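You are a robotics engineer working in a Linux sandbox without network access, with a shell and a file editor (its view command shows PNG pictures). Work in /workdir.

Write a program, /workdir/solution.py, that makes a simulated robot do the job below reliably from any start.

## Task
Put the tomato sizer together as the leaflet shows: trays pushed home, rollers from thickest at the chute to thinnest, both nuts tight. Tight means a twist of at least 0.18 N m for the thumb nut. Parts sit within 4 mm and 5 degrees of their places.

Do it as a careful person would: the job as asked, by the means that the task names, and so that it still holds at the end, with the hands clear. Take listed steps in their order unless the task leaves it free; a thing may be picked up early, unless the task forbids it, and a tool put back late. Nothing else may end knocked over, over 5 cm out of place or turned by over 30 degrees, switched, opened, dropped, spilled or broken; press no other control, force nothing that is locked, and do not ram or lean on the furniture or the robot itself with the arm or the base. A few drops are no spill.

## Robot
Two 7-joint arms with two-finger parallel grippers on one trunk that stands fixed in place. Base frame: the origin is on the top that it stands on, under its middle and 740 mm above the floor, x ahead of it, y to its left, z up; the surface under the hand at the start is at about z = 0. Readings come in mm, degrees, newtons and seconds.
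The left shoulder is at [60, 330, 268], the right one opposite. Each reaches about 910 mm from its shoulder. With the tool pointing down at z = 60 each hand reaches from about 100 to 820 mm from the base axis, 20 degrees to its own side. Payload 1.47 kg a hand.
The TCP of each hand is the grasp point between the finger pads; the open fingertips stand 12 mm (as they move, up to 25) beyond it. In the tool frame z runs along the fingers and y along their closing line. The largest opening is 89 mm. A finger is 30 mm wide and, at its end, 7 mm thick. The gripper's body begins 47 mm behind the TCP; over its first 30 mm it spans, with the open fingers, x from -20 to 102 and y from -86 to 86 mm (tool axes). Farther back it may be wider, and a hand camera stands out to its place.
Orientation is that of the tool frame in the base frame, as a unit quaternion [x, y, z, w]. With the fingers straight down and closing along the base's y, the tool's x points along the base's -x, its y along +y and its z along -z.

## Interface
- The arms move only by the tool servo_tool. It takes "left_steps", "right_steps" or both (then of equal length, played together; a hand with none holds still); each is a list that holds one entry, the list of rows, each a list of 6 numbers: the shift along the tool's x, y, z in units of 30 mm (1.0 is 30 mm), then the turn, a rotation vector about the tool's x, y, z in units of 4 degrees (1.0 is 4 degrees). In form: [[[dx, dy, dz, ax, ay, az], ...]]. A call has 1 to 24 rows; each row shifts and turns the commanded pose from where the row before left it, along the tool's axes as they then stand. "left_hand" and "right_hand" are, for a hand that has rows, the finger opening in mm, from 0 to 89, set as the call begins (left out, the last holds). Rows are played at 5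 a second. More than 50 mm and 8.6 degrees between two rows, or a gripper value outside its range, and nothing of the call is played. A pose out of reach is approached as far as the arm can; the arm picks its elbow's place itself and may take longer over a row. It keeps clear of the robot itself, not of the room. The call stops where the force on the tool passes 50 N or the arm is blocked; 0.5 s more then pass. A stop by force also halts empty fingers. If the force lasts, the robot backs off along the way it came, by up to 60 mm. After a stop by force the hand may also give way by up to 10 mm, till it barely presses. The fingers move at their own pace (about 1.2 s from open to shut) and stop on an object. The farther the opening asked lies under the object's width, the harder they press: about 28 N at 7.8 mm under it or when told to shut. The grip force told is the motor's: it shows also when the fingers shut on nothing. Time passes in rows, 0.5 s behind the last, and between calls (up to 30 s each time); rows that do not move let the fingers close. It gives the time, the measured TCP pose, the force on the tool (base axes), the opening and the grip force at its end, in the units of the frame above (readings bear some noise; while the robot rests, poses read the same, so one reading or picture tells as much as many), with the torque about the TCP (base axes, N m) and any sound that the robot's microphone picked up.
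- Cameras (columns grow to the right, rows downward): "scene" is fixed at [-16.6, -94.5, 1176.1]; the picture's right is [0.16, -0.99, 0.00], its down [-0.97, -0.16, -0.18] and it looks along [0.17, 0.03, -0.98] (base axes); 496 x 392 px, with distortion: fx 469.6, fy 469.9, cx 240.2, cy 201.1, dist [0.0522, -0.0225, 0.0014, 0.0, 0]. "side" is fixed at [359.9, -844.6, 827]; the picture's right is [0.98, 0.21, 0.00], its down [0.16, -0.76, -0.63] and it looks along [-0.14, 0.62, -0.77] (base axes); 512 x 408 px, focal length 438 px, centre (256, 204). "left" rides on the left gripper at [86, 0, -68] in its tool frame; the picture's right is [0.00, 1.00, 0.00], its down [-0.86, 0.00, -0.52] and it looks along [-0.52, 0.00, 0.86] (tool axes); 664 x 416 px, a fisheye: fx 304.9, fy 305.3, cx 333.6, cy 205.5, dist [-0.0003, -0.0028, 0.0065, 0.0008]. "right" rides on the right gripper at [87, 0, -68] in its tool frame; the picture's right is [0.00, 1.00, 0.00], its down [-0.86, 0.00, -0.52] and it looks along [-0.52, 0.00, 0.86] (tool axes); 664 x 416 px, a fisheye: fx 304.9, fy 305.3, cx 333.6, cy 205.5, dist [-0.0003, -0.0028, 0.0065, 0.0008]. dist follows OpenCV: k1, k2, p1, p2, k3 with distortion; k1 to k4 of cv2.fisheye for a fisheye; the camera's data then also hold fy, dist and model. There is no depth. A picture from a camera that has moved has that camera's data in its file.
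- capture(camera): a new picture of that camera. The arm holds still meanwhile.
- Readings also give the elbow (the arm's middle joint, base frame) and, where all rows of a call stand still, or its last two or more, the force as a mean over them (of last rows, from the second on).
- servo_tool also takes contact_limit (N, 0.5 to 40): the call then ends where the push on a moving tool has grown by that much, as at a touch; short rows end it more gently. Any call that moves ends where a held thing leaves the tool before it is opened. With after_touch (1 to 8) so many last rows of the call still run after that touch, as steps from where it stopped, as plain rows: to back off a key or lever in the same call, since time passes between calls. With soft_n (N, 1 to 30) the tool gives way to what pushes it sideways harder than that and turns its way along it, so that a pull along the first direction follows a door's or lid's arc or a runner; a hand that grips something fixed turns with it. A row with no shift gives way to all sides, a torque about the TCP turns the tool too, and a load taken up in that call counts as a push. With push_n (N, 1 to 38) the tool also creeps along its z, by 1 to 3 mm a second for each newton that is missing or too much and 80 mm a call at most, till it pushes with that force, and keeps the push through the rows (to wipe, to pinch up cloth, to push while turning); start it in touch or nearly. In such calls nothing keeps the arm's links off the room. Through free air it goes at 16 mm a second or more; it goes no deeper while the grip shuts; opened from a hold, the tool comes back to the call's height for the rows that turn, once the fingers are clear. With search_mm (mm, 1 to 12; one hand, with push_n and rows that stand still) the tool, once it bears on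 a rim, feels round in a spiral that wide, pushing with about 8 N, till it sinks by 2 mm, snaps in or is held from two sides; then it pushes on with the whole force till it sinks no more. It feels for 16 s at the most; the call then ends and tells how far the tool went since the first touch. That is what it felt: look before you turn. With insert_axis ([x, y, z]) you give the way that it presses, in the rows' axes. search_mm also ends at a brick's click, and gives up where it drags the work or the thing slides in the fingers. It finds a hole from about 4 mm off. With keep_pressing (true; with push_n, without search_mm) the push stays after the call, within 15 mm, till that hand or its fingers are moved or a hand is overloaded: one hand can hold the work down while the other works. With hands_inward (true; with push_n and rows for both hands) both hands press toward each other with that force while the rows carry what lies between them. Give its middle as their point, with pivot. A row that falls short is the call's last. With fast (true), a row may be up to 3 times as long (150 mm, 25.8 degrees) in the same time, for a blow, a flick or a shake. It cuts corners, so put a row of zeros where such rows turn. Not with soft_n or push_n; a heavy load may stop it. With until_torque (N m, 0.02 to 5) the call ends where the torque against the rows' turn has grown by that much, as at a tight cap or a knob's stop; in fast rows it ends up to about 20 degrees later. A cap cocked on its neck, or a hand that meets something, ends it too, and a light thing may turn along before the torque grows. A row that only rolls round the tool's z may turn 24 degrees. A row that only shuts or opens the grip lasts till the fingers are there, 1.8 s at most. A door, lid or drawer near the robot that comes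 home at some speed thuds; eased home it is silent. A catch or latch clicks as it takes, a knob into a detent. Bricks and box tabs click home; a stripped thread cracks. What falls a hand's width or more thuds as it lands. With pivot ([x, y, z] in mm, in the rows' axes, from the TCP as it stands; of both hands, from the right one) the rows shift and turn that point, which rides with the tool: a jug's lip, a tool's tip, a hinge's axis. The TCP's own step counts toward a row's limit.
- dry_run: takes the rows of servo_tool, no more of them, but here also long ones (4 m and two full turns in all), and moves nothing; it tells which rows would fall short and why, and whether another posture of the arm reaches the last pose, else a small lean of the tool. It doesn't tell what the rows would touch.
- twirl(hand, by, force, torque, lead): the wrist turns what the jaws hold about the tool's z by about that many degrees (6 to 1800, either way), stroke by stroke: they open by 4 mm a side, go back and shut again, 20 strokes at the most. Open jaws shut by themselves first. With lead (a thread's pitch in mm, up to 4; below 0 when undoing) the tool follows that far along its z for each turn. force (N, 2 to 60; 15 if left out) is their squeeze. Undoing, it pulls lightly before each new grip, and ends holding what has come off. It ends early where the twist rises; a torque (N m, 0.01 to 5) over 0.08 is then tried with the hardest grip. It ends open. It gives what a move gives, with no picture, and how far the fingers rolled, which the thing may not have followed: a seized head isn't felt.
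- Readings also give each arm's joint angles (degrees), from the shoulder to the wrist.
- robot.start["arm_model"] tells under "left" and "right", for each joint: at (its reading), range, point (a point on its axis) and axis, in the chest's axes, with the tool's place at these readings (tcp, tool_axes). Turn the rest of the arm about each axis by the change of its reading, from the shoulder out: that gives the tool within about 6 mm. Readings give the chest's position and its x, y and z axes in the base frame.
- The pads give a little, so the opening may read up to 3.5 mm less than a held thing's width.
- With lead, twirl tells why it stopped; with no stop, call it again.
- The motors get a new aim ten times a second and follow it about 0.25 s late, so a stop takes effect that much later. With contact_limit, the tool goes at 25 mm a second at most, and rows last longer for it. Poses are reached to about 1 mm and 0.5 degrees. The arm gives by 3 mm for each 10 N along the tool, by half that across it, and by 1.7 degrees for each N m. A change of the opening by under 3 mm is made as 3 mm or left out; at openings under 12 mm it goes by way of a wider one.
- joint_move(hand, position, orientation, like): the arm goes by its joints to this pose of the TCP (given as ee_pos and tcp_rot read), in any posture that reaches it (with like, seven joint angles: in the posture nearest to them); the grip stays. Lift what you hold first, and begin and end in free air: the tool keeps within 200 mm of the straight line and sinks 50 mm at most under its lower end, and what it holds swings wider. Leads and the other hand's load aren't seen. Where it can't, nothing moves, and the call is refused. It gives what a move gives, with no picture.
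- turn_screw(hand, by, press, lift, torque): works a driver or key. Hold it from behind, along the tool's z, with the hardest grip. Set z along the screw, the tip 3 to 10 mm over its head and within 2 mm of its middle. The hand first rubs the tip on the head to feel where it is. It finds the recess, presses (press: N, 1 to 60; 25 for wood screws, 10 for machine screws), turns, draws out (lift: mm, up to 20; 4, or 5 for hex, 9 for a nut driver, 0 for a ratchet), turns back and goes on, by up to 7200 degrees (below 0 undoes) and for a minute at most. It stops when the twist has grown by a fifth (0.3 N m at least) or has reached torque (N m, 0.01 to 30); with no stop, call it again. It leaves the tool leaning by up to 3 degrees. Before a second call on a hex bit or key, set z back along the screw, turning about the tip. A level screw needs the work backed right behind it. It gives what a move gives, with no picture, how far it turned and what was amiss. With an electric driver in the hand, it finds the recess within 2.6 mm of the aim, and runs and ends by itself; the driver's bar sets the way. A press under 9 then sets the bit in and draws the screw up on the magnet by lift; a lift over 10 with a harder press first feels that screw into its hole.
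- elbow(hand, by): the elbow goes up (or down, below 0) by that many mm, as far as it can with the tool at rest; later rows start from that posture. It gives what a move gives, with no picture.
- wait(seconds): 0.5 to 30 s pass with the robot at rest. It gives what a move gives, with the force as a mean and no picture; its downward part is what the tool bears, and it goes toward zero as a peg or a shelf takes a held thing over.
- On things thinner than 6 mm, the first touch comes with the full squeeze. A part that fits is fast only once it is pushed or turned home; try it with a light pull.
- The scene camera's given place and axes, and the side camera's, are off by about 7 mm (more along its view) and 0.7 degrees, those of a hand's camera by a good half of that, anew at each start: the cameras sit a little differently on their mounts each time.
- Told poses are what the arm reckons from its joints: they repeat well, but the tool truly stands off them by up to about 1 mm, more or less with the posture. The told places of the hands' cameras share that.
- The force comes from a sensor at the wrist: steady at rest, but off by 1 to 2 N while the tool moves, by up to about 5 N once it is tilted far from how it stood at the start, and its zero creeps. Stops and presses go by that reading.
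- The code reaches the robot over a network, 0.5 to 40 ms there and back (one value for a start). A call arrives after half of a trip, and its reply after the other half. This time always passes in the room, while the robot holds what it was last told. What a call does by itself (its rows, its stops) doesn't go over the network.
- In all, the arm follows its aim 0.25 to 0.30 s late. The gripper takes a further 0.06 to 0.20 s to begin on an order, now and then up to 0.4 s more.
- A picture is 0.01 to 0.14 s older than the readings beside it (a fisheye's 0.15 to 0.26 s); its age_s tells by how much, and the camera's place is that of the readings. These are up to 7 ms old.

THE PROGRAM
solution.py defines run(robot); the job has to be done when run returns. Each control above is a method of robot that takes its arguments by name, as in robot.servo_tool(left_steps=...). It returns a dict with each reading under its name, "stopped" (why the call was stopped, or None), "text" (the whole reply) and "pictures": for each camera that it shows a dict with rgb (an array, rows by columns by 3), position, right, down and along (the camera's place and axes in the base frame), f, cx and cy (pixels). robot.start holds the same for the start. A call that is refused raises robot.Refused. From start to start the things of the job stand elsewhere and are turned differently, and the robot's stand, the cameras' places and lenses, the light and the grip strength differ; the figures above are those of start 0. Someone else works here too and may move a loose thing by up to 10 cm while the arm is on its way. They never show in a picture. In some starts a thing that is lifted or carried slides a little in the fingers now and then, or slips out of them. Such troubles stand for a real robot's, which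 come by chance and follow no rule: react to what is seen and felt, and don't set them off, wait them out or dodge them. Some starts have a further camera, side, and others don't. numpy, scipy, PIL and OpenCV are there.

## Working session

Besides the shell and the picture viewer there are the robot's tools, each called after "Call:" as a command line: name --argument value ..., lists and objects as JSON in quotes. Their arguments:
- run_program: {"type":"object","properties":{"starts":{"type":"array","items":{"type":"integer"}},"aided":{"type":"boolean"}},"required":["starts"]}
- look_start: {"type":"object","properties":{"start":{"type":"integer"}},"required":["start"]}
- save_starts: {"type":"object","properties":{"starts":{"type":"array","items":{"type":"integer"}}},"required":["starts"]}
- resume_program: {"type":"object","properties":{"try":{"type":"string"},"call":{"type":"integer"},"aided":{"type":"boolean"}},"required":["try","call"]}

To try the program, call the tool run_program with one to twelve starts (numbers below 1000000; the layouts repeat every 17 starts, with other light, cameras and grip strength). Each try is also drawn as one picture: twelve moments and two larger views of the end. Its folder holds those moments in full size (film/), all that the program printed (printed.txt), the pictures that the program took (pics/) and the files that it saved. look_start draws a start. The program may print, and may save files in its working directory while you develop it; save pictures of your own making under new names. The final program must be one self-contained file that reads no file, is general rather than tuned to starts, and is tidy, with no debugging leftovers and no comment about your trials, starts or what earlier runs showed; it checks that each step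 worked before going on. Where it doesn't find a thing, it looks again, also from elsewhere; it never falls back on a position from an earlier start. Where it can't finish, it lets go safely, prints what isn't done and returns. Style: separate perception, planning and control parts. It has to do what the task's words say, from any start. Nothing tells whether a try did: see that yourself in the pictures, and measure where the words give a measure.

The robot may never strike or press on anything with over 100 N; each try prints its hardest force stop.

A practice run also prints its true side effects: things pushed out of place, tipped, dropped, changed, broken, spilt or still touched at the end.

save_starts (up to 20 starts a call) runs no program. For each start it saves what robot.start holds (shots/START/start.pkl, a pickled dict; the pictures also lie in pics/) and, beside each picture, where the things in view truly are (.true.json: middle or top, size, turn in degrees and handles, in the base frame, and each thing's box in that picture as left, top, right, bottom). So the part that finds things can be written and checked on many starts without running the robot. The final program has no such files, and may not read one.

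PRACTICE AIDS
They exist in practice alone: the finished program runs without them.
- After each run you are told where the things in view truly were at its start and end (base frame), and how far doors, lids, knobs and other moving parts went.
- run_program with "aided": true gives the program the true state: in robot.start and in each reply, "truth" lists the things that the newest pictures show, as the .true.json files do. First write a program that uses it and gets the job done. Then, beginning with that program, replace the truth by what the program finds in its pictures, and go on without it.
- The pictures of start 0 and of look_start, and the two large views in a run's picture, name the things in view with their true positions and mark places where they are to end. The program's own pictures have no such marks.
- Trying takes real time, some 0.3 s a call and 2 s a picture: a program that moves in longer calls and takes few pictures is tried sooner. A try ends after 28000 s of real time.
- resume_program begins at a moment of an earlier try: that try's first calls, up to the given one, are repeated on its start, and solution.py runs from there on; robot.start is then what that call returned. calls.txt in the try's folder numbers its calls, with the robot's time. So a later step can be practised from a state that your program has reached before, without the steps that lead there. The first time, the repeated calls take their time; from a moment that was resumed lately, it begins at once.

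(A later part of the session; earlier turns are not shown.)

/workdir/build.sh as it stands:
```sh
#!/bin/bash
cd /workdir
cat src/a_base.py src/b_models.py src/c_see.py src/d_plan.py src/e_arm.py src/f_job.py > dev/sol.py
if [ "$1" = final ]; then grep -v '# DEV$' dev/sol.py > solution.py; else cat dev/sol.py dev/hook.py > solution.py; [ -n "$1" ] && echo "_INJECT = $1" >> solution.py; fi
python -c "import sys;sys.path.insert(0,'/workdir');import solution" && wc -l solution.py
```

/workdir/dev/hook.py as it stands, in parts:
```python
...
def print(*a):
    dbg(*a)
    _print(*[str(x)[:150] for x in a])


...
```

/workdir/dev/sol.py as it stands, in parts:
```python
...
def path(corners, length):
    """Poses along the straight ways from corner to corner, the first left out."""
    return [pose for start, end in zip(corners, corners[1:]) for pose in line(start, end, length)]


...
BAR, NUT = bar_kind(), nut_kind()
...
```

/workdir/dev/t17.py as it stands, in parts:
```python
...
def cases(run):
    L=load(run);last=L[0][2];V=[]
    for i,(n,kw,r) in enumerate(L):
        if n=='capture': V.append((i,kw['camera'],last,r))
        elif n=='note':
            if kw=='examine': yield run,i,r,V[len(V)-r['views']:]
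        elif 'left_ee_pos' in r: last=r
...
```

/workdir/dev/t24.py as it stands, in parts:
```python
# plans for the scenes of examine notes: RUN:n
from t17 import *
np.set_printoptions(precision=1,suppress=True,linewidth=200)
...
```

```bash
cd /workdir && sed -n 280,677p src/c_see.py
```

```text
@dataclass(eq=False)
class Thing:
    """A part at a pose, with the shares of its outline and of its marks that pictures confirmed."""
    kind: Kind
    pose: np.ndarray
    support: float = 1.0
    marked: float = 0.5
    shown: float = 1.0
    quality: float = 0.0

    @property
    def middle(self):
        return apply(self.pose, self.kind.middle)

    @property
    def ends(self):
        return apply(self.pose, self.kind.middle + np.outer([-0.5, 0.5], [self.kind.size[0], 0, 0]))

    @property
    def points(self):
        return apply(self.pose, self.kind.points)

    @property
    def solid(self):
        return self.pose, self.kind.boxes

    @property
    def lowest(self):
        return self.points[:, 2].min()

    @property
    def merit(self):
        return self.support + (0.8 if self.kind is BAR else 0.4) * self.marked

    @property
    def laid_out(self):
        """Whether it lies so that it can go straight to its seat."""
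        return slant(self.pose) < 20 if self.kind.family == "roller" else slant(self.pose) < 4 and self.lowest < 1

    def overlaps(self, other):
        return (np.abs(apply(inverse(self.pose), other.middle) - self.kind.middle) < self.kind.size / 2).all()


def hidden(eye, points, solids):
    """Which points lie behind one of the solids, which are pairs of a pose and boxes."""
    result = np.zeros(len(points), bool)
    for pose, boxes in solids:
        local = inverse(pose)
        enter, leave = crossing(apply(local, eye), apply(local, points), boxes)
        result |= ((enter < leave) & (enter < 1) & (leave > 0)).any(axis=1)
    return result


@dataclass
class Cover:
    """What keeps a part from being seen: solids that may stand before it, and those of its own colour."""
    solids: list
    alike: list

    def hides(self, eye, points):
        return hidden(eye, points, self.solids)

    def confuses(self, eye, points):
        return hidden(eye, eye + 3 * (points - eye), self.alike)


@dataclass
class Exposed:
    """The edges of a model at a pose that can be seen in spite of a cover."""
    model: object
    pose: np.ndarray
    cover: Cover

    def edges(self, eye):
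        points, along, inward = self.model.edges(eye)
        sight = apply(self.pose, eye), apply(self.pose, points)
        keep = ~self.cover.hides(*sight) & ~self.cover.confuses(*sight)
        return points[keep], along[keep], inward[keep]


def refit(views, thing, reach, cover=Cover([], []), spread=(20, 20, 0, 0, 0, 15), axes=None):
    """Fits a part that lies within reach (mm) of where it is thought to be.

    spread tells how far it may shift and turn in the given axes (else level ones at its middle).
    Of several views, each may point a little amiss.
    """
    kind, axes = thing.kind, shift(*thing.middle) if axes is None else axes
    if kind.family == "roller":
        cover = Cover(cover.solids + [(thing.pose, np.array(AXLES))], cover.alike)
    if kind is NUT and abs(thing.pose[2, 2]) > 0.99:
        spread = (*spread[:5], 0)
    own, scale = inverse(axes) @ thing.pose, np.mean([view.scale(thing.middle) for view in views])
    widest, tolerance = max(reach * scale, 3.0), max(1.0, 0.7 * scale)

    def seen_from(view, k):
        toward = inverse(view.pose) @ axes
        return lambda x: turn(*x[6 + 2 * k:8 + 2 * k]) @ toward @ step(x[:6]) @ own

    def terms(model, colour):
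        exposed = Exposed(model, thing.pose, cover)
        return [Term(view, exposed, seen_from(view, k), colour) for k, view in enumerate(views)]

    def support(group):
        expected = [term.expected for term in group]
        return np.dot([term.support(x, tolerance) for term in group], expected) / max(sum(expected), 1)

    outlines, marks = terms(kind, kind.colour), terms(kind.marks, None)
    slack = [0.03 * (len(views) > 1)] * 2 * len(views)
    x = fit(outlines + marks * int(scale > 1.1 and kind.family != "tray"), [*spread, *slack],
            np.geomspace(widest, 2.0, 3 + int(np.log2(widest))))
    for term in marks:
        term.match(x, 2.0)
    steepness = -unit(thing.middle - views[0].pose[:3, 3])[2]
    return Thing(kind, axes @ step(x[:6]) @ own, support(outlines),
                 support(marks) if sum(term.expected for term in marks) > 6 else 0.5,
                 max(term.shown for term in outlines), support(outlines) ** 2 * steepness * np.sqrt(scale))


def find_in_hand(view, thing, cover, lifted):
    """Fits a held part. Still on its ground it may lie off centre; lifted it may have sunk or tilted."""
    axes = level_axes(apply(view.tool, [0, 0, 17]), view.tool[:3, 1])
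    if lifted:
        spread = {NUT: (0, 0.2, 5, 0, 0, 0), BAR: (0, 0.2, 5, 0, 5, 0.3)}.get(thing.kind, (1, 0.2, 5, 0, 5, 0.3))
        starts = [shift(z=z) @ turn(y=tilt * spread[4]) for z, tilt in ((0, 0), (-5, 0), (-3, 1.5), (-3, -1.5))]
    else:
        spread, starts = (5, 0.2, 0, 0, 0, 0.3), [shift(x=x) for x in (0, 6, -6)]
    fits = [refit([view], Thing(thing.kind, axes @ start @ inverse(axes) @ thing.pose), 4, cover, spread, axes)
            for start in starts]
    return max(fits, key=lambda fitted: fitted.merit + 0.05 * (fitted is fits[0]))


def patches(view, colour, height):
    """Patches of a colour, taken to lie at that height: pose along the patch, length, width."""
    mask = cv2.morphologyEx((view.mask(colour) * view.usable()).astype(np.uint8), cv2.MORPH_OPEN, np.ones((3, 3)))
    eye = view.pose[:3, 3]
    for contour in cv2.findContours(mask, cv2.RETR_EXTERNAL, cv2.CHAIN_APPROX_NONE)[0]:
        rays = view.rays(contour[:, 0].astype(float))
        if len(rays) < 14 or rays[:, 2].max() > -0.25:
            continue
        outline = eye + rays * (height - eye[2]) / rays[:, 2:]
        centre, (length, width), heading = cv2.minAreaRect(outline[:, :2].astype(np.float32))
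        if length < width:
            length, width, heading = width, length, heading + 90
        yield shift(*centre) @ turn(z=heading), length, width


def identify(view, kinds, place, length, width, racked):
    """The part, of one of these kinds and the right way up, that a patch shows whole; else None."""
    fits = []
    for kind in kinds:
        low, high = kind.boxes.min(axis=(0, 1)), kind.boxes.max(axis=(0, 1))
        tab = low[0] + high[0]
        whole = kind.size[0] - tab
        if 0.85 * whole < length < 1.2 * whole + 25 and 0.6 < width / kind.size[1] < 3:
            for heading in (0, 180) if tab else (0,):
                pose = place @ turn(z=heading) @ shift(x=-tab / 2) @ (shift(z=RACK_HEIGHT) if racked else kind.sides[0])
                walls = [(pose @ shift(z=-RACK_HEIGHT), RACK_BOXES[:2])] if racked else []
                fits.append(refit([view], Thing(kind, pose), 12, Cover(walls, [])))
    best = max(fits, key=lambda thing: thing.merit, default=None)
    return best if best and best.support > 0.72 and best.shown > 0.75 else None


class Carving:
    """The room round a place, in cells: where several views show a colour, and where they rule it out."""
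    CELL = 4.0

    def __init__(self, views, colour, near, cover):
        self.corner = np.r_[near[:2] - 180, -6.0]
        cells = np.moveaxis(np.indices((91, 91, 40)), 0, 3) * self.CELL + self.corner
        flat = cells.reshape(len(cells), -1, 3)
        shown = np.array([view.plan(view.mask(colour), flat).ravel() > 0.5 for view in views])
        clear = np.array([view.plan(view.usable(), flat).ravel() > 0.99 for view in views])
        points, fresh = flat.reshape(-1, 3), shown & clear
        wanted = np.flatnonzero(fresh.any(axis=0))
        for k, view in enumerate(views):
            clear[k, wanted] &= ~cover.hides(view.pose[:3, 3], points[wanted])
            fresh[k, wanted] &= clear[k, wanted] & ~cover.confuses(view.pose[:3, 3], points[wanted])
        empty = ((clear & ~shown).any(axis=0) | (points[:, 2] < 0)).reshape(cells.shape[:3])
        filled = (fresh.sum(axis=0) >= 2).reshape(empty.shape) & ~empty
        self.field = ndimage.gaussian_filter(filled - ndimage.distance_transform_edt(empty).clip(0, 8) / 2, 0.7)
        self.sights = [(view.pose[:3, 3], seen.reshape(empty.shape)) for view, seen in zip(views, fresh)]
        labels, _ = ndimage.label(ndimage.binary_dilation(filled))
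        sizes = np.bincount(labels[filled], minlength=1)
        self.cells = cells
        self.lumps = [filled & (labels == label) for label in np.argsort(-sizes)[:4] if sizes[label] > 25]

    def bounds(self, lump):
        """Planes through the cameras that touch a lump from all sides, as outward normals and offsets."""
        planes = []
        for eye, seen in self.sights:
            if (lump & seen).sum() > 10:
                rays = unit(self.cells[lump & seen] - eye)
                ahead = unit(rays.mean(axis=0))
                for side in apply(level_axes([0, 0, 0], ahead), np.insert(circle(1.0, 8), 1, 0, axis=1)):
                    normal = unit(side - ahead * np.percentile(rays @ side / (rays @ ahead), 99))
                    planes.append([*normal, normal @ eye])
        return np.array(planes).reshape(-1, 4)

    def best_pose(self, kind, lump):
        """The pose in which a part stays inside a lump and reaches its bounds, by a narrowing random search."""
        chance, planes = np.random.default_rng(0), self.bounds(lump)
        points = (kind.points - kind.middle)[chance.permutation(len(kind.points))[:150]]
        places, turns = chance.choice(self.cells[lump], 2000), Rotation.random(2000, 0)
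        for scatter in np.geomspace(15, 1, 14):
            spots = places[:, None] + points @ turns.as_matrix().transpose(0, 2, 1)
            indices = np.moveaxis((spots - self.corner) / self.CELL, 2, 0)
            inside = ndimage.map_coordinates(self.field, indices, order=1, cval=-1)
            short = (planes[:, 3] - (spots @ planes[:, :3].T).max(axis=1)).clip(0, 20)
            order = np.argsort(short.sum(axis=1) / 150 - inside.clip(None, 0.4).mean(axis=1))
            pose = shift(*places[order[0]]) @ turn(*turns[order[0]].as_rotvec(degrees=True))
            kept = np.tile(order[:80], 10)
            noise = chance.normal(0, scatter, (2, 800, 3)) * (np.arange(800) >= 80)[:, None]
            places, turns = places[kept] + 0.6 * noise[0], Rotation.from_rotvec(noise[1], degrees=True) * turns[kept]
        return pose @ shift(*-kind.middle)


def tidy_pose(kind, pose):
    """Of the poses that look the same, the most upright; a round part gets a level y."""
    up = pose[2, :3]
    angles = {"roller": (-bearing(up[:0:-1]), 0, 0), "nut": (0, 0, bearing(up)), "bar": (180 * (up[2] < 0), 0, 0)}
    return pose @ about(kind.middle, turn(*angles.get(kind.family, (0, 0, 0))))


def resting_fits(views, kind, rough, cover, floor):
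    """Fits of a part that start from a rough pose and end with it lying on something, each with a bonus."""
    variants = {"tray": [turn(z=z) @ turn(x=x) for z in (0, 180) for x in (0, 90, 180, 270)],
                "bar": [turn(x=x) for x in (0, 45, 90, 135)], "roller": [np.eye(4)],
                "nut": [turn(z=z) @ turn(x=x) for x, z in ((0, 0), (180, 0), (90, 0), (90, 90), (90, 180), (90, 270))]}
    for variant in variants[kind.family]:
        thing = Thing(kind, rough @ about(kind.middle, variant))
        for reach in (7, 3):
            thing = refit(views, thing, reach, cover, (8, 8, 8, 12, 12, 12))
        thing.pose = tidy_pose(kind, thing.pose)
        flat = Thing(kind, shift(z=floor) @ kind.settled(thing.pose))
        raised = thing.middle[2] - flat.middle[2]
        if abs(raised) < 5:
            yield 0.08, refit(views, flat, 3, cover)
        room = clearances(thing.points, cover.solids).min()
        if raised > (3 if kind is BAR else 1) and thing.lowest > -3 and room < 6 and (room > -5 or kind is not NUT):
            yield 0.0, thing


def exposure(view, thing, cover):
    """The share of a part's outline that a view can show in spite of a cover."""
    eye = apply(inverse(thing.pose), view.pose[:3, 3])
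    return len(Exposed(thing.kind, thing.pose, cover).edges(eye)[0]) / len(thing.kind.edges(eye)[0])


def locate(views, kind, near, cover, floor=0.0):
    """A part that may lie anywhere near a place and any way up, from several views; else None."""
    carving, found = Carving(views, kind.colour, near, cover), []
    for lump in carving.lumps:
        rough = carving.best_pose(kind, lump)
        fits = list(resting_fits(views, kind, rough, cover, floor))
        _, best = max(fits, key=lambda entry: entry[0] + entry[1].merit, default=(0, None))
        if best: dbg('  locate', kind.name, len(views), lump.sum(), apply(rough, kind.middle), best.middle, round(slant(best.pose)), round(best.lowest, 1), round(best.support, 2), round(best.marked, 2), round(best.shown, 2), [round(exposure(v, best, cover), 2) for v in views], sorted({(round(float(b + t.merit), 2), round(slant(t.pose))) for b, t in fits})[::-1][:4])  # DEV
        if (best and best.support > (0.75 if kind is NUT and not floor else 0.5) and best.shown > 0.3
                and sum(exposure(view, best, cover) for view in views) > 0.6):
            best.quality = np.inf
            found.append(best)
            if best.support > 0.8:
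                break
    return max(found, key=lambda thing: thing.merit, default=None)


def in_rack(rack, point):
    return rack is not None and (np.abs(apply(inverse(rack), point)[:2]) < [45, 125]).all()


def locate_nut_in_rack(views, rack, cover):
    """A nut that has fallen on the rack's floor, which is nearly as dark; else None."""
    cover = Cover(cover.solids, [solid for solid in cover.alike if solid[1] is not RACK_BOXES])
    ground = apply(rack, level_grid((-35, 36), (-100, 101), RACK_FLOOR, 5))
    nut = locate([view.bleached(ground) for view in views], NUT, rack[:3, 3], cover, RACK_FLOOR)
    return nut if nut and nut.merit > 0.82 and in_rack(rack, nut.middle) else None


class Scene:
    """What is known of the table: the sizer, the leaflet, the rack and the parts.

    upset holds the colours of which a part has fallen; one view doesn't tell how these lie.
    """
    WORK_AREA = box((-470, 340), (-560, 510), (-50, 200))
    MAST = np.eye(4), np.array([box((-50, 50), (-50, 50), (0, 1000))])
    UNSEEN = np.array([box((90, 350), (-260, 260), (0, 130)), box((160, 350), (-260, 260), (130, 270))])

    def __init__(self, shoulders):
        self.sizer = self.leaflet = self.rack = None
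        self.loose, self.fitted, self.hints, self.upset = [], {}, [], set()
        self.rack_filled = 0
        self.columns = [(shift(*at), np.array([box((-55, 55), (-55, 55), (0, 400))])) for at in shoulders]

    def fixtures(self):
        """Until the leaflet has been seen, all the room behind the sizer counts as taken."""
        leaflet = (self.sizer, self.UNSEEN) if self.leaflet is None else (self.leaflet, SHEET_BOXES)
        solids = [self.MAST, (self.sizer, SIZER_BOXES), (self.sizer, SURROUNDINGS), leaflet, (self.rack, RACK_BOXES)]
        return [solid for solid in solids if solid[0] is not None]

    def things(self, without=None):
        return [thing for thing in self.loose + list(self.fitted.values()) if thing is not without]

    def solids(self, without=None):
        return self.fixtures() + [thing.solid for thing in self.things(without)]

    def cover(self, colour, without=None):
        alike = [(thing.pose, thing.kind.boxes + [[-2.5], [2.5]]) for thing in self.things(without)
                 if thing.kind.colour == colour]
        alike += [(self.leaflet, SHEET_BOXES), (self.rack if colour == "black" else None, RACK_BOXES)]
        return Cover([solid for solid in self.solids(without) + self.columns if solid[1] is not self.UNSEEN],
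                     [solid for solid in alike if solid[0] is not None])

    def within(self, point):
        local = apply(inverse(self.sizer), point)
        return (self.WORK_AREA[0] < local).all() and (local < self.WORK_AREA[1]).all()

    def known(self, kind):
        return [thing for thing in self.loose if thing.kind is kind]

    def missing(self, kind):
        return sum(seat.kind is kind for seat in SEATS) > sum(thing.kind is kind for thing in self.things())

    def forget(self, thing):
        self.loose = [other for other in self.loose if other is not thing]

    def hint(self, kind, point):
        self.hints.insert(0, (kind.colour, shift(*point[:2]), kind.size[0] * kind.size[1]))

    def gone(self, view, thing):
        """Whether the view shows the place of a thing without it."""
        eye, cover = view.pose[:3, 3], self.cover(thing.kind.colour, thing)
        outline = apply(thing.pose, thing.kind.edges(apply(inverse(thing.pose), eye))[0])
        points = 0.7 * outline + 0.3 * thing.middle
        pixels = view.project(points)[:, None]
        seen = view.sample(view.usable(), pixels)[:, 0] > 0.99
        seen &= ~cover.hides(eye, points) & ~cover.confuses(eye, points)
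        return (unit(thing.middle - eye)[2] < -0.5 and seen.mean() > 0.6
                and view.sample(view.mask(thing.kind.colour), pixels)[seen].mean() < 0.2)

    def notice(self, view):
        """Takes over what a view shows of the loose parts. Patches that it can't name become hints."""
        eye, close = view.pose[:3, 3], view.tool is not None
        self.loose = [thing for thing in self.loose if not (close and self.gone(view, thing))]
        for kinds in COLOUR_GROUPS:
            colour, kinds = kinds[0].colour, [kind for kind in kinds if self.missing(kind) or self.known(kind)]
            explained = [solid for solid in [(self.leaflet, SHEET_BOXES)] if self.leaflet is not None]
            explained += [(thing.pose, thing.kind.boxes + [[-4], [4]]) for thing in self.fitted.values()
                          if thing.kind.colour == colour]
            for place, length, width in patches(view, colour, kinds[0].size[2] / 2) if kinds else ():
                centre = apply(place, [0, 0, kinds[0].size[2] / 2])
                if not self.within(centre) or hidden(eye, centre[None], explained)[0]:
                    continue
                thing = (close and colour not in self.upset
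                         and identify(view, kinds, place, length, width, self.racked(kinds, centre)))
                if thing:
                    self.add(thing)
                elif width > 0.4 * kinds[-1].size[1] and length < 1.5 * kinds[0].size[0] + 60:
                    self.hints.append((colour, place, length * width))
        self.find_rack()

    def locate(self, views, kind, near):
        """A part that lies any way near a place on the table or in the rack; else None."""
        cover = self.cover(kind.colour)
        thing = locate(views, kind, near, cover)
        if not thing and kind is NUT and self.rack is not None and distance(shift(*near), self.rack) < 130:
            thing = locate_nut_in_rack(views, self.rack, cover)
        return thing if thing and self.within(thing.middle) else None

    def racked(self, kinds, point):
        """Whether a part seen at a point is to be taken as a roller in the rack."""
        return kinds[0].family == "roller" and (self.rack_filled < len(ROLLERS) or in_rack(self.rack, point))

    def add(self, thing):
        """Takes a part over, unless it is known better already or would have to lie inside the sizer."""
        single = thing.kind.family in ("tray", "roller")
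        rivals = [old for old in self.loose if old.kind.colour == thing.kind.colour
                  and (old.overlaps(thing) or single and old.kind is thing.kind)]
        inside = (np.abs(apply(inverse(self.sizer), thing.middle)[:2]) < [WALL_OUTER, WALL_HALF]).all()
        better = all(thing.quality > old.quality or not old.overlaps(thing) for old in rivals)
        if thing.quality == np.inf or better and not inside:
            self.loose = [old for old in self.loose if old not in rivals] + [thing]

    def leads(self, kind):
        """Places where an unnamed patch of a part's colour was seen, the likeliest first."""
        area = kind.size[0] * kind.size[1]
        hints = sorted((hint for hint in self.hints if hint[0] == kind.colour),
                       key=lambda hint: abs(np.log(hint[2] / area)))
        taken = [shift(*thing.middle) for thing in self.things() if thing.kind.colour == kind.colour]
        for _, place, _ in hints:
            if all(distance(place, other) > 20 for other in taken):
                yield place[:3, 3]

    def find_rack(self):
        racked = [thing for thing in self.loose
                  if thing.kind.family == "roller" and abs(thing.pose[2, 3] - RACK_HEIGHT) < 2]
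        if len(racked) >= max(self.rack_filled, 1) and "blue" not in self.upset:
            centre = np.mean([thing.pose[:2, 3] for thing in racked], axis=0)
            self.rack, self.rack_filled = shift(*centre) @ turn(z=bearing(racked[0].pose[:, 0])), len(racked)
```

```bash
cd /workdir && cat dev/t17.py && cat dev/hook.py && cat dev/ed.py
```

```text
# replays every examine of some runs through locate
from fake import *
import multiprocessing as mp
def cases(run):
    L=load(run);last=L[0][2];V=[]
    for i,(n,kw,r) in enumerate(L):
        if n=='capture': V.append((i,kw['camera'],last,r))
        elif n=='note':
            if kw=='examine': yield run,i,r,V[len(V)-r['views']:]
        elif 'left_ee_pos' in r: last=r
def restore(r):
    S=Scene([np.array([60,-330]),np.array([60,330])]);s=r['scene'];S.sizer,S.leaflet,S.rack=s['sizer'],s['leaflet'],s['rack']
    S.loose=[Thing(KINDS[n],p) for n,p in s['loose']];S.fitted={[t for t in SEATS if t.name==n][0]:None for n,p in s['fitted']}
    for seat,(n,p) in zip(list(S.fitted),s['fitted']): S.fitted[seat]=Thing(seat.kind,p)
    return S
def mk(r,V): return [View(full(c['pictures'][side]),toolof(last,side),last[side+'_finger_gap'],r['mounts'][side]) for i,side,last,c in V]
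def one(c):
    run,i,r,V=c;out=[];sol.dbg=lambda *a:out.append(' '.join(map(str,a)))
    S=restore(r);views=mk(r,V);kind=KINDS[r['kind']];t0=time.time()
    t=len(views)>1 and locate(views,kind,r['target'],S.cover(kind.colour))
    T=[x for v in V for x in v[3].get('truth') or [] if x['name'].split()[-1]==kind.family and np.linalg.norm(np.array(x['centre'][:2])-r['target'][:2])<180]
    ref=t.middle if t else r['target'];T=sorted(T,key=lambda x:np.linalg.norm(x['centre']-ref))[:1]
    return f"{run} {i} {kind.name} {time.time()-t0:.0f}s "+('OK' if t else 'NONE')+f" truth {[(np.round(x['centre']).tolist(),round(x['tilt'])) for x in T]}\n"+'\n'.join('     '+o.replace('locate '+kind.name,'') for o in out)
if __name__=="__main__":
    runs=[r.split('/')[-1] for a in sys.argv[1:] for r in sorted(glob.glob('/workdir/runs/'+a))]
    C=[c for run in runs for c in cases(run)]
    np.set_printoptions(precision=1)
    for o in mp.Pool(6).imap(one,C): print(o)


# ---- development logging (not part of the final file)
import pickle as _pickle, time as _time, traceback as _tb, sys as _sys
np.set_printoptions(precision=1, suppress=True, linewidth=220)
_run = run
_print = print


def dbg(*a):
    with open("dbg.txt", "a") as f:
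        _print(*[str(x).replace("the force on the tool changed by as much as was asked; the commanded pose now lies on the row's line, as far along as the tool got", "touch") for x in a], f"#{len(_LOG._log)}", file=f)


def print(*a):
    dbg(*a)
    _print(*[str(x)[:150] for x in a])


def note(tag, **kw):
    if "scene" in kw:
        s = kw["scene"]
        kw["scene"] = dict(sizer=s.sizer, leaflet=s.leaflet, rack=s.rack, loose=[(t.kind.name, t.pose.copy()) for t in s.loose], fitted=[(k.name, t.pose) for k, t in s.fitted.items()])
    _LOG._log.append(("note", tag, kw))


class _Log:
    def __init__(self, robot):
        self._robot, self.start, self.Refused, self._log = robot, robot.start, robot.Refused, []
        self._log.append(("start", {}, self._small(robot.start)))

    def _small(self, reply):
        reply = dict(reply)
        if reply.get("pictures"):
            reply["pictures"] = {k: {**p, "rgb": cv2.imencode(".png", p["rgb"])[1]} for k, p in reply["pictures"].items()}
        return reply

    def __getattr__(self, name):
        def call(**kw):
            try:
                reply = getattr(self._robot, name)(**kw)
            except self.Refused as e:
                self._log.append((name, kw, {"refused": str(e)}))
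                print("   REFUSED", name, e)
                raise
            self._log.append((name, kw, self._small(reply)))
            return reply
        return call


def run(robot):
    log = _Log(robot)
    globals()["_LOG"] = log
    try:
        job = Job(log)
        job.scene.upset |= set(_INJECT.get("upset", ()))
        job.run()
    except Exception:
        _tb.print_exc(file=_sys.stdout)
    finally:
        _pickle.dump(log._log, open("log.pkl", "wb"))


def where(job, kind):
    job.fixed_views()
    seen = {}
    for n, kw, r in _LOG._log[-4:]:
        for t in (r.get("truth") or []) if n == "capture" else []:
            if t["name"].split()[-1] == kind.family and (kind.family != "roller" or t["name"] == kind.name):
                seen[tuple(np.round(t["centre"], -1))] = t
    dbg("  TRUTH", kind.name, [(np.round(apply(inverse(job.scene.sizer), t["centre"])).astype(int).tolist(), round(t["tilt"])) for t in seen.values()])


_INJECT = {}
_rng = None


def inject(job, plan, route):
    """Practice only: lets the part fall somewhere on its way."""
    global _rng
    if _rng is None:
        _rng = np.random.default_rng(int(abs(job.robot.start["left_ee_pos"][0]) * 10) + _INJECT.get("seed", 0))
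    family = plan.grasp.thing.kind.family
    left = _INJECT.get("count", {})
    if plan.seat and _INJECT.get("tip", {}).get(family):
        angle = _INJECT["tip"].pop(family)
        arm = plan.arm
        _, spot = job.planner.free_spots(job.arms, plan.grasp.thing)[0]
        thing = plan.grasp.thing
        for heading in (0, 180):
            pose = thing.kind.laid(turn(z=bearing(spot[:, 0]) + heading) @ turn(x=angle))
            tool = shift(*spot[:2, 3], 3) @ pose @ plan.grasp.hand
            tool = shift(z=max(0, 1.5 - apply(tool, hand_points(round(plan.grasp.width + 8), 25))[:, 2].min())) @ tool
            way = job.way_to(arm, shift(z=50) @ tool, plan.grasp)
            if way and arm.reaches(way, [tool]):
                arm.follow(way)
                arm.touch_down(tool, 0)
                arm.grip(plan.grasp.width + 8)
                arm.follow(line(arm.aim, arm.aim @ shift(z=-40), 8))
                arm.dropped = True
                raise Setback("tipped on purpose")
    if plan.seat and family == "nut" and _INJECT.get("rack", 0) > 0:
        arm = plan.arm
        for _ in range(20):
            at = apply(job.scene.rack, [_rng.uniform(-25, 25), _rng.uniform(-70, 70), _rng.uniform(60, 130)])
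            tool = hand_pose(at, _rng.uniform(-180, 180), _rng.uniform(-25, 25))
            way = np.isfinite(strain(arm, tool)) and job.way_to(arm, tool, plan.grasp)
            if way and arm.reaches(way):
                _INJECT["rack"] -= 1
                arm.follow(way)
                arm.grip(45)
                arm.dropped = True
                raise Setback("dropped into the rack on purpose")
    if plan.seat and left.get(family, 0) > 0 and _rng.random() < _INJECT.get("p", 1):
        left[family] -= 1
        k = max(1, int(len(route) * _rng.uniform(*_INJECT["span"])))
        plan.arm.follow(route[:k])
        plan.arm.follow(line(plan.arm.aim, plan.arm.aim @ turn(*_rng.normal(0, 6, 3).clip(-10, 10)), 20))
        plan.arm.grip(OPEN)
        plan.arm.dropped = True
        raise Setback("dropped on purpose")
def sub(f,a,b,n=1):
    s=open(f).read();assert a in s,(f,a);open(f,'w').write(s.replace(a,b) if n==0 else s.replace(a,b,n))
def between(f,a,b,new):
    s=open(f).read();i=s.index(a);j=s.index(b,i) if b else len(s);open(f,'w').write(s[:i]+new+s[j:])
A0,B,C,P,A,J=['/workdir/src/'+n+'.py' for n in ('a_base','b_models','c_see','d_plan','e_arm','f_job')]
```

```bash
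cd /workdir/dev && cat > t48.py <<'E'
# nut examines only, one line a candidate
from t17 import *
if __name__=="__main__":
    runs=[r.split('/')[-1] for a in sys.argv[1:] for r in sorted(glob.glob('/workdir/runs/'+a)) if os.path.exists(r+'/log.pkl')]
    C=[]
    for run in runs:
        try: C+=[c for c in cases(run) if c[2]['kind']==NUT.name]
        except Exception as e: print(run,'ERR',e)
    print(len(C),flush=True)
    np.set_printoptions(precision=0,suppress=True)
    for o in mp.Pool(2).imap(one,C): print(o,flush=True)
E
grep -q "^import os\|, os" fake.py || sed -i 's/^from t17 import \*/import os\nfrom t17 import */' t48.py
cd /workdir && ./build.sh >/dev/null && cd dev && OMP_NUM_THREADS=1 timeout 560 python t48.py '029*' '03*' > t48.out 2>&1; wc t48.out; cut -c1-170 t48.out | head -150
```

```text
  577  9118 50681 t48.out
762
029_start10 416 thumb nut 9s NONE truth []
        3 119 [ 433. -314.   47.] [ 436. -319.   49.] 89 35.1 0.34 0.1 1.0 [0.59, 1.0, 0.72] [(0.38, 117), (0.38, 89), (0.37, 98), (0.37, 92)]
        3 32 [ 432. -340.   13.] [ 434. -347.   14.] 90 0.0 0.39 0.5 1.0 [0.38, 0.47, 0.0] [(0.67, 90), (0.57, 47), (0.41, 138), (0.27, 114)]
029_start10 431 thumb nut 8s NONE truth [([496.0, -468.0, 9.0], 180)]
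        3 235 [ 397. -318.   64.] [ 392. -342.   82.] 80 68.3 0.25 0.22 1.0 [0.77, 1.0, 0.73] [(0.34, 80), (0.26, 42), (0.22, 87), (0.2, 80)]
        3 43 [ 443. -391.   58.] [ 435. -393.   57.] 120 41.5 0.35 0.5 1.0 [0.48, 0.38, 0.22] [(0.55, 120)]
        3 27 [ 530. -375.    5.] [ 531. -373.    8.] 0 -0.0 0.35 0.5 1.0 [0.0, 0.12, 0.27] [(0.63, 0), (0.52, 180), (0.32, 180)]
029_start10 449 thumb nut 5s OK truth [([496.0, -468.0, 9.0], 180)]
        3 309 [ 415. -331.   75.] [ 422. -326.   70.] 103 55.3 0.34 0.25 1.0 [0.35, 0.47, 0.29] [(0.44, 103), (0.36, 77), (0.36, 43), (0.32, 88)]
        3 213 [ 496. -468.   11.] [ 496. -468.    8.] 180 0.0 0.99 0.83 1.0 [1.0, 1.0, 1.0] [(1.41, 180), (0.82, 0), (0.44, 90)]
029_start10 477 thumb nut 5s OK truth [([440.0, -735.0, 9.0], 180)]
        3 985 [ 444. -584.   19.] [ 445. -579.   13.] 90 0.0 0.46 0.12 1.0 [0.67, 0.7, 0.68] [(0.59, 90), (0.57, 90), (0.57, 0), (0.46, 180)]
        3 218 [ 440. -736.   10.] [ 440. -735.    9.] 180 0.0 0.98 0.78 1.0 [1.0, 1.0, 1.0] [(1.37, 180), (0.75, 0), (0.74, 0), (0.38, 90)]
029_start10 507 thumb nut 7s OK truth [([385.0, -753.0, 9.0], 180)]
        3 535 [ 354. -572.   22.] [ 354. -573.   14.] 90 -0.0 0.45 0.17 1.0 [0.56, 0.52, 0.52] [(0.6, 90), (0.51, 90)]
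        3 223 [ 447. -590.   18.] [ 452. -580.   14.] 90 0.0 0.49 0.43 1.0 [0.49, 0.72, 0.78] [(0.75, 90), (0.68, 180), (0.62, 121), (0.54, 0)]
        3 216 [ 385. -753.   11.] [ 385. -753.    8.] 180 0.0 1.0 0.85 1.0 [1.0, 1.0, 1.0] [(1.42, 180), (0.87, 0), (0.86, 0), (0.32, 90)]
029_start10 535 thumb nut 6s OK truth [([387.0, -750.0, 9.0], 0)]
        3 431 [ 374. -593.   46.] [ 368. -588.   47.] 31 35.6 0.4 0.1 1.0 [1.0, 1.0, 1.0] [(0.44, 31), (0.4, 84)]
        3 293 [ 445. -593.   21.] [ 447. -585.    9.] 180 0.0 0.52 0.45 1.0 [0.44, 0.42, 0.43] [(0.78, 180), (0.75, 126), (0.62, 90), (0.51, 32)]
        3 255 [ 389. -749.   13.] [ 387. -750.    8.] 0 -0.0 1.0 0.77 1.0 [1.0, 1.0, 1.0] [(1.39, 0), (0.59, 90)]
029_start10 572 thumb nut 7s OK truth [([486.0, -657.0, 9.0], 0)]
        3 673 [ 364. -570.   33.] [ 367. -570.   34.] 146 19.0 0.36 0.18 1.0 [0.77, 0.84, 0.82] [(0.43, 146), (0.38, 77), (0.33, 92), (0.31, 116)]
        3 355 [ 443. -593.   27.] [ 450. -579.   14.] 90 0.0 0.54 0.32 1.0 [0.65, 0.74, 0.66] [(0.75, 90), (0.68, 0), (0.66, 180), (0.62, 90)]
        3 303 [ 488. -656.   13.] [ 487. -657.    8.] 0 -0.0 1.0 0.82 1.0 [1.0, 1.0, 1.0] [(1.41, 0), (1.4, 0), (0.94, 90), (0.85, 90)]
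029_start10 635 thumb nut 9s NONE truth [([452.0, -455.0, 99.0], 0)]
        3 113 [ 391. -315.   62.] [ 377. -339.   82.] 58 69.0 0.33 0.15 1.0 [0.87, 0.79, 0.89] [(0.39, 58), (0.34, 135), (0.23, 119), (0.16, 48)]
        3 90 [ 333. -407.   13.] [ 329. -403.    8.] 0 -0.0 0.44 0.21 1.0 [0.44, 0.48, 0.4] [(0.6, 0), (0.53, 90), (0.51, 90), (0.5, 180)]
        3 77 [ 430. -454.   68.] [ 426. -453.   67.] 131 51.4 0.28 0.28 1.0 [0.79, 0.53, 0.86] [(0.39, 131), (0.37, 66), (0.21, 101)]
        3 62 [ 439. -394.   54.] [ 429. -399.   59.] 52 45.7 0.47 0.22 1.0 [0.37, 0.47, 0.26] [(0.56, 52), (0.37, 142), (0.28, 61)]
029_start10 650 thumb nut 5s OK truth []
        3 662 [ 371. -583.   42.] [ 370. -583.   46.] 131 30.5 0.32 0.45 1.0 [1.0, 1.0, 1.0] [(0.5, 131), (0.4, 90), (0.35, 45), (0.34, 138)]
        3 325 [ 442. -589.   27.] [ 449. -574.   14.] 90 0.0 0.76 0.28 1.0 [0.56, 0.5, 0.56] [(0.95, 90), (0.93, 90), (0.78, 90), (0.72, 0)]
029_start10 683 thumb nut 7s NONE truth [([452.0, -455.0, 99.0], 0)]
        3 596 [ 365. -555.   46.] [ 375. -555.   57.] 33 46.1 0.28 0.38 1.0 [0.6, 0.48, 0.71] [(0.43, 33), (0.38, 73), (0.37, 150), (0.35, 32)]
029_start10 698 thumb nut 9s NONE truth [([452.0, -455.0, 99.0], 0)]
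        3 114 [ 391. -315.   62.] [ 376. -336.   73.] 135 57.7 0.28 0.12 1.0 [0.5, 0.79, 0.61] [(0.33, 135), (0.29, 138), (0.21, 75), (0.21, 3)]
        3 89 [ 332. -408.   12.] [ 330. -406.    9.] 180 0.0 0.33 0.38 1.0 [0.1, 0.27, 0.15] [(0.56, 180), (0.48, 90)]
        3 71 [ 430. -454.   68.] [ 431. -454.   63.] 64 49.1 0.35 0.41 1.0 [0.77, 0.5, 0.67] [(0.51, 64), (0.49, 122), (0.37, 112), (0.36, 130)]
        3 66 [ 438. -395.   54.] [ 431. -400.   55.] 44 42.9 0.38 0.29 1.0 [0.39, 0.4, 0.31] [(0.49, 44), (0.39, 142)]
029_start10 716 thumb nut 7s NONE truth [([452.0, -455.0, 99.0], 0)]
        3 211 [ 385. -325.   74.] [ 379. -310.   53.] 88 39.8 0.61 0.42 1.0 [0.4, 0.34, 0.15] [(0.78, 88), (0.64, 90), (0.57, 107), (0.41, 68)]
        3 48 [ 447. -447.   47.] [ 432. -446.   47.] 62 33.4 0.25 0.45 1.0 [0.61, 0.19, 0.87] [(0.43, 62)]
        3 33 [ 445. -390.   56.] [ 436. -397.   64.] 108 49.0 0.32 0.51 1.0 [0.3, 0.38, 0.24] [(0.53, 108)]
029_start10 731 thumb nut 6s NONE truth [([452.0, -455.0, 99.0], 0)]
        3 239 [ 417. -549.   32.] [ 416. -544.   35.] 108 19.6 0.6 0.5 1.0 [0.46, 0.07, 0.76] [(0.8, 108), (0.59, 83), (0.34, 149)]
029_start10 745 thumb nut 3s OK truth [([642.0, -80.0, 9.0], 180)]
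        3 220 [641. -79.  11.] [642. -80.   9.] 180 0.0 1.0 0.73 1.0 [1.0, 1.0, 1.0] [(1.37, 180), (0.89, 0), (0.88, 0), (0.54, 90)]
029_start10 772 thumb nut 3s OK truth [([560.0, -55.0, 9.0], 180)]
        3 200 [560. -55.  11.] [560. -54.   8.] 180 0.0 1.0 0.75 1.0 [1.0, 1.0, 1.0] [(1.38, 180), (0.84, 0), (0.83, 0), (0.53, 90)]
029_start10 802 thumb nut 3s OK truth [([547.0, -86.0, 9.0], 0)]
        3 246 [548. -86.  12.] [547. -86.   9.] 0 -0.0 1.0 0.72 1.0 [1.0, 1.0, 1.0] [(1.37, 0), (1.36, 0), (0.7, 180)]
029_start10 835 thumb nut 3s OK truth [([532.0, -219.0, 9.0], 0)]
        3 253 [ 533. -219.   13.] [ 532. -219.    9.] 0 -0.0 1.0 0.87 1.0 [1.0, 1.0, 1.0] [(1.43, 0), (1.42, 0), (1.41, 0), (0.85, 180)]
029_start14 332 thumb nut 3s OK truth [([373.0, 116.0, 12.0], 42)]
        3 287 [375. 114.  12.] [374. 115.  11.] 43 -1.0 1.0 0.6 1.0 [1.0, 1.0, 1.0] [(1.24, 43), (0.93, 141), (0.84, 162), (0.83, 15)]
029_start14 370 thumb nut 3s NONE truth []

029_start14 385 thumb nut 2s NONE truth []

029_start14 404 thumb nut 7s NONE truth []
        3 383 [ 390. -138.   81.] [ 390. -143.   83.] 93 68.8 0.34 0.3 1.0 [0.83, 0.94, 0.7] [(0.46, 93), (0.45, 160), (0.44, 30), (0.39, 89)]
        3 104 [ 245. -160.   15.] [ 240. -164.   15.] 58 2.0 0.59 0.5 1.0 [0.5, 0.53, 0.4] [(0.79, 58), (0.71, 180), (0.71, 90), (0.61, 127)]
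        3 27 [ 407. -126.   69.] [ 398. -131.   77.] 57 63.3 0.33 0.08 1.0 [0.91, 0.56, 0.63] [(0.37, 57), (0.34, 120), (0.26, 95), (0.2, 33)]
029_start14 419 thumb nut 9s NONE truth []
        3 82 [ 357. -201.   64.] [ 369. -195.   63.] 125 46.9 0.36 0.5 1.0 [0.54, 0.4, 0.52] [(0.56, 125), (0.28, 58)]
029_start14 434 thumb nut 6s OK truth []
        3 322 [ 369. -137.   83.] [ 364. -137.   89.] 123 72.6 0.43 0.5 1.0 [0.4, 0.56, 0.55] [(0.63, 123), (0.53, 65), (0.53, 24), (0.5, 114)]
        3 230 [278. -86.  12.] [278. -85.   8.] 180 -0.0 0.95 0.7 1.0 [1.0, 1.0, 1.0] [(1.31, 180), (1.3, 180), (0.46, 90)]
029_start14 462 thumb nut 4s OK truth []
        3 245 [400. 105.  14.] [402. 105.   9.] 0 0.0 0.99 0.7 1.0 [1.0, 1.0, 1.0] [(1.35, 0), (0.83, 180), (0.79, 180)]
029_start14 500 thumb nut 7s NONE truth []
        3 124 [ 362. -129.   36.] [ 365. -128.   41.] 89 27.9 0.6 0.5 1.0 [0.61, 0.46, 0.0] [(0.8, 89), (0.62, 21), (0.57, 82)]
        3 81 [ 440. -137.   15.] [ 442. -141.   14.] 90 0.0 0.39 0.4 1.0 [0.05, 0.44, 0.44] [(0.63, 90), (0.62, 90), (0.57, 88), (0.5, 90)]
029_start14 515 thumb nut 7s NONE truth []
        3 123 [499. 258. 137.] [496. 256. 136.] 150 121.8 0.59 0.44 0.73 [1.0, 1.0, 1.0] [(0.77, 150), (0.62, 43), (0.48, 78), (0.46, 63)]
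029_start14 534 thumb nut 4s NONE truth []
        3 408 [ 390. -137.   80.] [ 390. -144.   82.] 94 68.2 0.37 0.32 1.0 [0.77, 0.89, 0.64] [(0.5, 94), (0.45, 159), (0.42, 110), (0.41, 89)]
        3 111 [ 245. -158.   14.] [ 238. -164.    8.] 180 -0.0 0.58 0.5 1.0 [0.56, 0.52, 0.6] [(0.86, 180), (0.77, 53), (0.62, 90)]
029_start14 549 thumb nut 7s OK truth []
        3 185 [ 489. -260.   13.] [ 490. -262.    8.] 180 0.0 1.0 0.5 1.0 [0.54, 1.0, 1.0] [(1.28, 180), (0.66, 0)]
029_start14 586 thumb nut 4s OK truth []
        3 176 [397. 110.  15.] [398. 110.  14.] 90 0.0 0.99 0.5 1.0 [1.0, 1.0, 1.0] [(1.27, 90), (0.63, 90), (0.61, 90), (0.58, 0)]
029_start14 620 thumb nut 4s OK truth []
        3 207 [346. 115.  11.] [344. 116.   9.] 180 0.0 0.99 0.78 1.0 [1.0, 1.0, 1.0] [(1.39, 180), (0.98, 0)]
029_start14 652 thumb nut 4s OK truth []
        3 176 [397. 102.  14.] [397. 102.  14.] 90 0.0 0.98 0.52 1.0 [1.0, 1.0, 1.0] [(1.27, 90), (1.25, 90), (0.63, 90), (0.61, 0)]
029_start14 686 thumb nut 4s OK truth []
        3 224 [496. 115.  14.] [496. 114.  14.] 90 0.0 1.0 0.28 1.0 [1.0, 1.0, 1.0] [(1.19, 90), (1.17, 90), (0.71, 90), (0.66, 90)]
029_start14 713 thumb nut 4s OK truth []
        3 193 [439.  65.  13.] [441.  64.  14.] 90 -0.0 1.0 0.47 1.0 [1.0, 1.0, 1.0] [(1.27, 90), (0.7, 0), (0.69, 90), (0.68, 0)]
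029_start14 743 thumb nut 6s OK truth []
        3 305 [270.  16.  17.] [270.  21.  22.] 112 6.8 0.53 0.5 1.0 [0.52, 0.44, 0.35] [(0.73, 112)]
        3 240 [440.  24.  12.] [440.  25.   9.] 0 -0.0 1.0 0.67 1.0 [1.0, 1.0, 1.0] [(1.35, 0), (1.34, 0), (0.83, 180), (0.82, 180)]
029_start14 805 thumb nut 4s OK truth []
        3 219 [ 490. -263.   11.] [ 490. -262.    9.] 180 0.0 1.0 0.88 1.0 [0.44, 1.0, 1.0] [(1.43, 180), (1.39, 180)]
029_start14 838 thumb nut 4s OK truth []
        3 224 [ 489. -263.   10.] [ 490. -262.    8.] 180 -0.0 1.0 0.8 1.0 [0.44, 1.0, 1.0] [(1.4, 180), (1.38, 180), (1.37, 180)]
029_start14 871 thumb nut 4s OK truth []
        3 218 [ 490. -263.   11.] [ 490. -262.    9.] 180 0.0 0.99 0.82 1.0 [0.42, 1.0, 1.0] [(1.4, 180), (1.39, 180)]
029_start14 901 thumb nut 5s OK truth []
        3 1034 [ 442. -391.   17.] [ 445. -391.    9.] 180 0.0 0.31 0.45 1.0 [0.51, 0.5, 0.49] [(0.57, 180), (0.51, 90), (0.49, 0), (0.47, 115)]
        3 206 [ 440. -536.   11.] [ 440. -535.    9.] 180 0.0 1.0 0.65 1.0 [1.0, 1.0, 1.0] [(1.34, 180), (1.33, 180), (0.46, 90)]
029_start14 930 thumb nut 5s OK truth [([400.0, -535.0, 14.0], 90)]
        3 653 [ 353. -381.   15.] [ 352. -374.    8.] 0 -0.0 0.3 0.5 1.0 [0.79, 0.71, 0.73] [(0.58, 0), (0.57, 90), (0.43, 90), (0.42, 180)]
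        3 196 [ 400. -536.   15.] [ 400. -536.   14.] 90 0.0 0.99 0.63 1.0 [1.0, 1.0, 1.0] [(1.32, 90), (0.69, 0), (0.64, 90), (0.52, 90)]
029_start14 961 thumb nut 6s OK truth [([400.0, -535.0, 9.0], 0)]
        3 784 [ 356. -377.   14.] [ 348. -371.   13.] 90 0.0 0.51 0.32 1.0 [0.52, 0.43, 0.53] [(0.72, 90), (0.58, 90), (0.57, 90), (0.34, 0)]
        3 253 [ 399. -535.   12.] [ 400. -536.    8.] 0 -0.0 0.97 0.6 1.0 [1.0, 1.0, 1.0] [(1.29, 0), (1.28, 0), (0.71, 180), (0.68, 180)]
029_start3 439 thumb nut 4s OK truth [([457.0, 63.0, 16.0], 119)]
        3 176 [456.  63.  15.] [457.  62.  15.] 119 -0.5 0.97 0.5 1.0 [0.62, 0.65, 0.73] [(1.17, 119), (0.97, 129), (0.92, 90), (0.87, 90)]
029_start3 475 thumb nut 4s OK truth [([444.0, 87.0, 9.0], 0)]
        3 264 [443.  85.  12.] [444.  86.   8.] 0 -0.0 0.98 0.85 1.0 [0.92, 0.81, 0.9] [(1.4, 0), (1.14, 176), (0.8, 180), (0.79, 180)]
029_start3 489 thumb nut 10s NONE truth []
        3 42 [334. -69.  10.] [334. -76.  14.] 90 0.0 0.31 0.26 1.0 [0.46, 0.58, 0.76] [(0.49, 90), (0.39, 90), (0.38, 90), (0.36, 90)]
029_start3 508 thumb nut 3s NONE truth []
        3 274 [392. -32.  73.] [391. -28.  73.] 145 58.2 0.43 0.5 1.0 [0.63, 0.62, 0.45] [(0.63, 145), (0.54, 93), (0.48, 87), (0.45, 73)]
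029_start3 523 thumb nut 6s NONE truth []
        3 88 [ 276. -689.   11.] [ 278. -689.   14.] 90 0.0 0.2 0.26 1.0 [1.0, 1.0, 1.0] [(0.39, 90), (0.3, 90), (0.26, 90)]
029_start3 539 thumb nut 4s OK truth [([478.0, 132.0, 9.0], 0)]
        3 111 [481. 127.  11.] [478. 131.   8.] 0 -0.0 0.99 0.88 1.0 [1.0, 1.0, 1.0] [(1.43, 0), (0.9, 90), (0.64, 180), (0.58, 90)]
029_start3 578 thumb nut 4s OK truth [([496.0, 19.0, 9.0], 180)]
        3 223 [497.  18.  11.] [496.  18.   8.] 180 0.0 0.99 0.73 1.0 [0.92, 1.0, 1.0] [(1.36, 180), (1.33, 180), (0.89, 0)]
029_start3 619 thumb nut 4s OK truth [([417.0, 38.0, 9.0], 180)]
        3 202 [417.  37.  11.] [417.  37.   8.] 180 0.0 1.0 0.78 1.0 [1.0, 1.0, 0.42] [(1.39, 180), (0.93, 0), (0.91, 0)]
029_start3 651 thumb nut 6s OK truth [([481.0, 124.0, 9.0], 180)]
        3 326 [436. -31.  32.] [430. -32.  33.] 169 22.4 0.28 0.28 1.0 [0.49, 0.64, 0.71] [(0.39, 169), (0.35, 75), (0.34, 106), (0.34, 73)]
        3 187 [481. 124.  10.] [481. 124.   9.] 180 0.0 1.0 0.72 1.0 [1.0, 1.0, 1.0] [(1.37, 180), (1.36, 180), (0.76, 0)]
029_start3 685 thumb nut 3s OK truth [([514.0, 241.0, 14.0], 90)]
        3 164 [513. 240.  14.] [514. 241.  13.] 90 -0.0 0.92 0.43 1.0 [1.0, 1.0, 1.0] [(1.18, 90), (1.17, 90), (0.75, 0), (0.71, 90)]
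029_start3 717 thumb nut 7s OK truth [([402.0, 160.0, 14.0], 90)]
        3 162 [402. 159.  14.] [402. 160.  13.] 90 0.0 0.77 0.42 1.0 [1.0, 1.0, 1.0] [(1.01, 90), (0.72, 0), (0.61, 90), (0.5, 90)]
        3 63 [364.  -7.  47.] [365. -24.  25.] 88 11.7 0.63 0.5 1.0 [0.72, 0.57, 0.31] [(0.83, 88), (0.49, 85), (0.38, 134), (0.38, 47)]
029_start3 745 thumb nut 4s OK truth [([482.0, 285.0, 9.0], 0)]
        3 231 [481. 283.  12.] [482. 284.   9.] 0 -0.0 1.0 0.8 1.0 [1.0, 1.0, 1.0] [(1.4, 0), (0.96, 180), (0.94, 180)]
029_start8 331 thumb nut 4s OK truth [([425.0, 351.0, 14.0], 90)]
        3 215 [425. 350.  15.] [424. 350.  13.] 90 0.0 0.96 0.45 1.0 [1.0, 1.0, 1.0] [(1.22, 90), (0.61, 90), (0.57, 0), (0.55, 0)]
029_start8 360 thumb nut 6s OK truth [([560.0, 316.0, 9.0], 0)]
        3 276 [407. 323.  28.] [406. 319.  36.] 51 23.8 0.78 0.5 1.0 [0.42, 0.11, 0.15] [(0.98, 51), (0.71, 64), (0.63, 45), (0.57, 153)]
        3 244 [560. 316.  13.] [560. 315.   8.] 0 -0.0 0.99 0.77 1.0 [1.0, 1.0, 1.0] [(1.38, 0), (1.37, 0), (0.64, 180), (0.62, 90)]
029_start8 397 thumb nut 5s OK truth []
        3 306 [401. 327.  19.] [400. 320.  22.] 55 9.1 1.0 0.5 1.0 [0.4, 0.0, 0.0] [(1.2, 55), (1.14, 72), (0.59, 180), (0.59, 90)]
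        3 273 [530. 423.  10.] [529. 427.   8.] 180 0.0 0.95 0.57 1.0 [1.0, 1.0, 1.0] [(1.26, 180), (0.69, 0), (0.56, 0)]
029_start8 425 thumb nut 4s OK truth []
        3 203 [530. 425.   9.] [529. 427.   9.] 180 0.0 1.0 0.78 1.0 [1.0, 1.0, 1.0] [(1.39, 180), (0.95, 0)]
029_start8 452 thumb nut 3s OK truth []
        3 214 [520. 356.  13.] [519. 356.  14.] 90 0.0 1.0 0.5 1.0 [1.0, 1.0, 1.0] [(1.28, 90), (0.67, 90), (0.67, 0), (0.65, 90)]
029_start8 477 thumb nut 6s OK truth [([202.0, 151.0, 14.0], 90)]
        2 207 [202. 151.  14.] [202. 151.  14.] 90 0.0 1.0 0.52 1.0 [1.0, 1.0] [(1.29, 90), (0.75, 90), (0.62, 90), (0.6, 180)]
```

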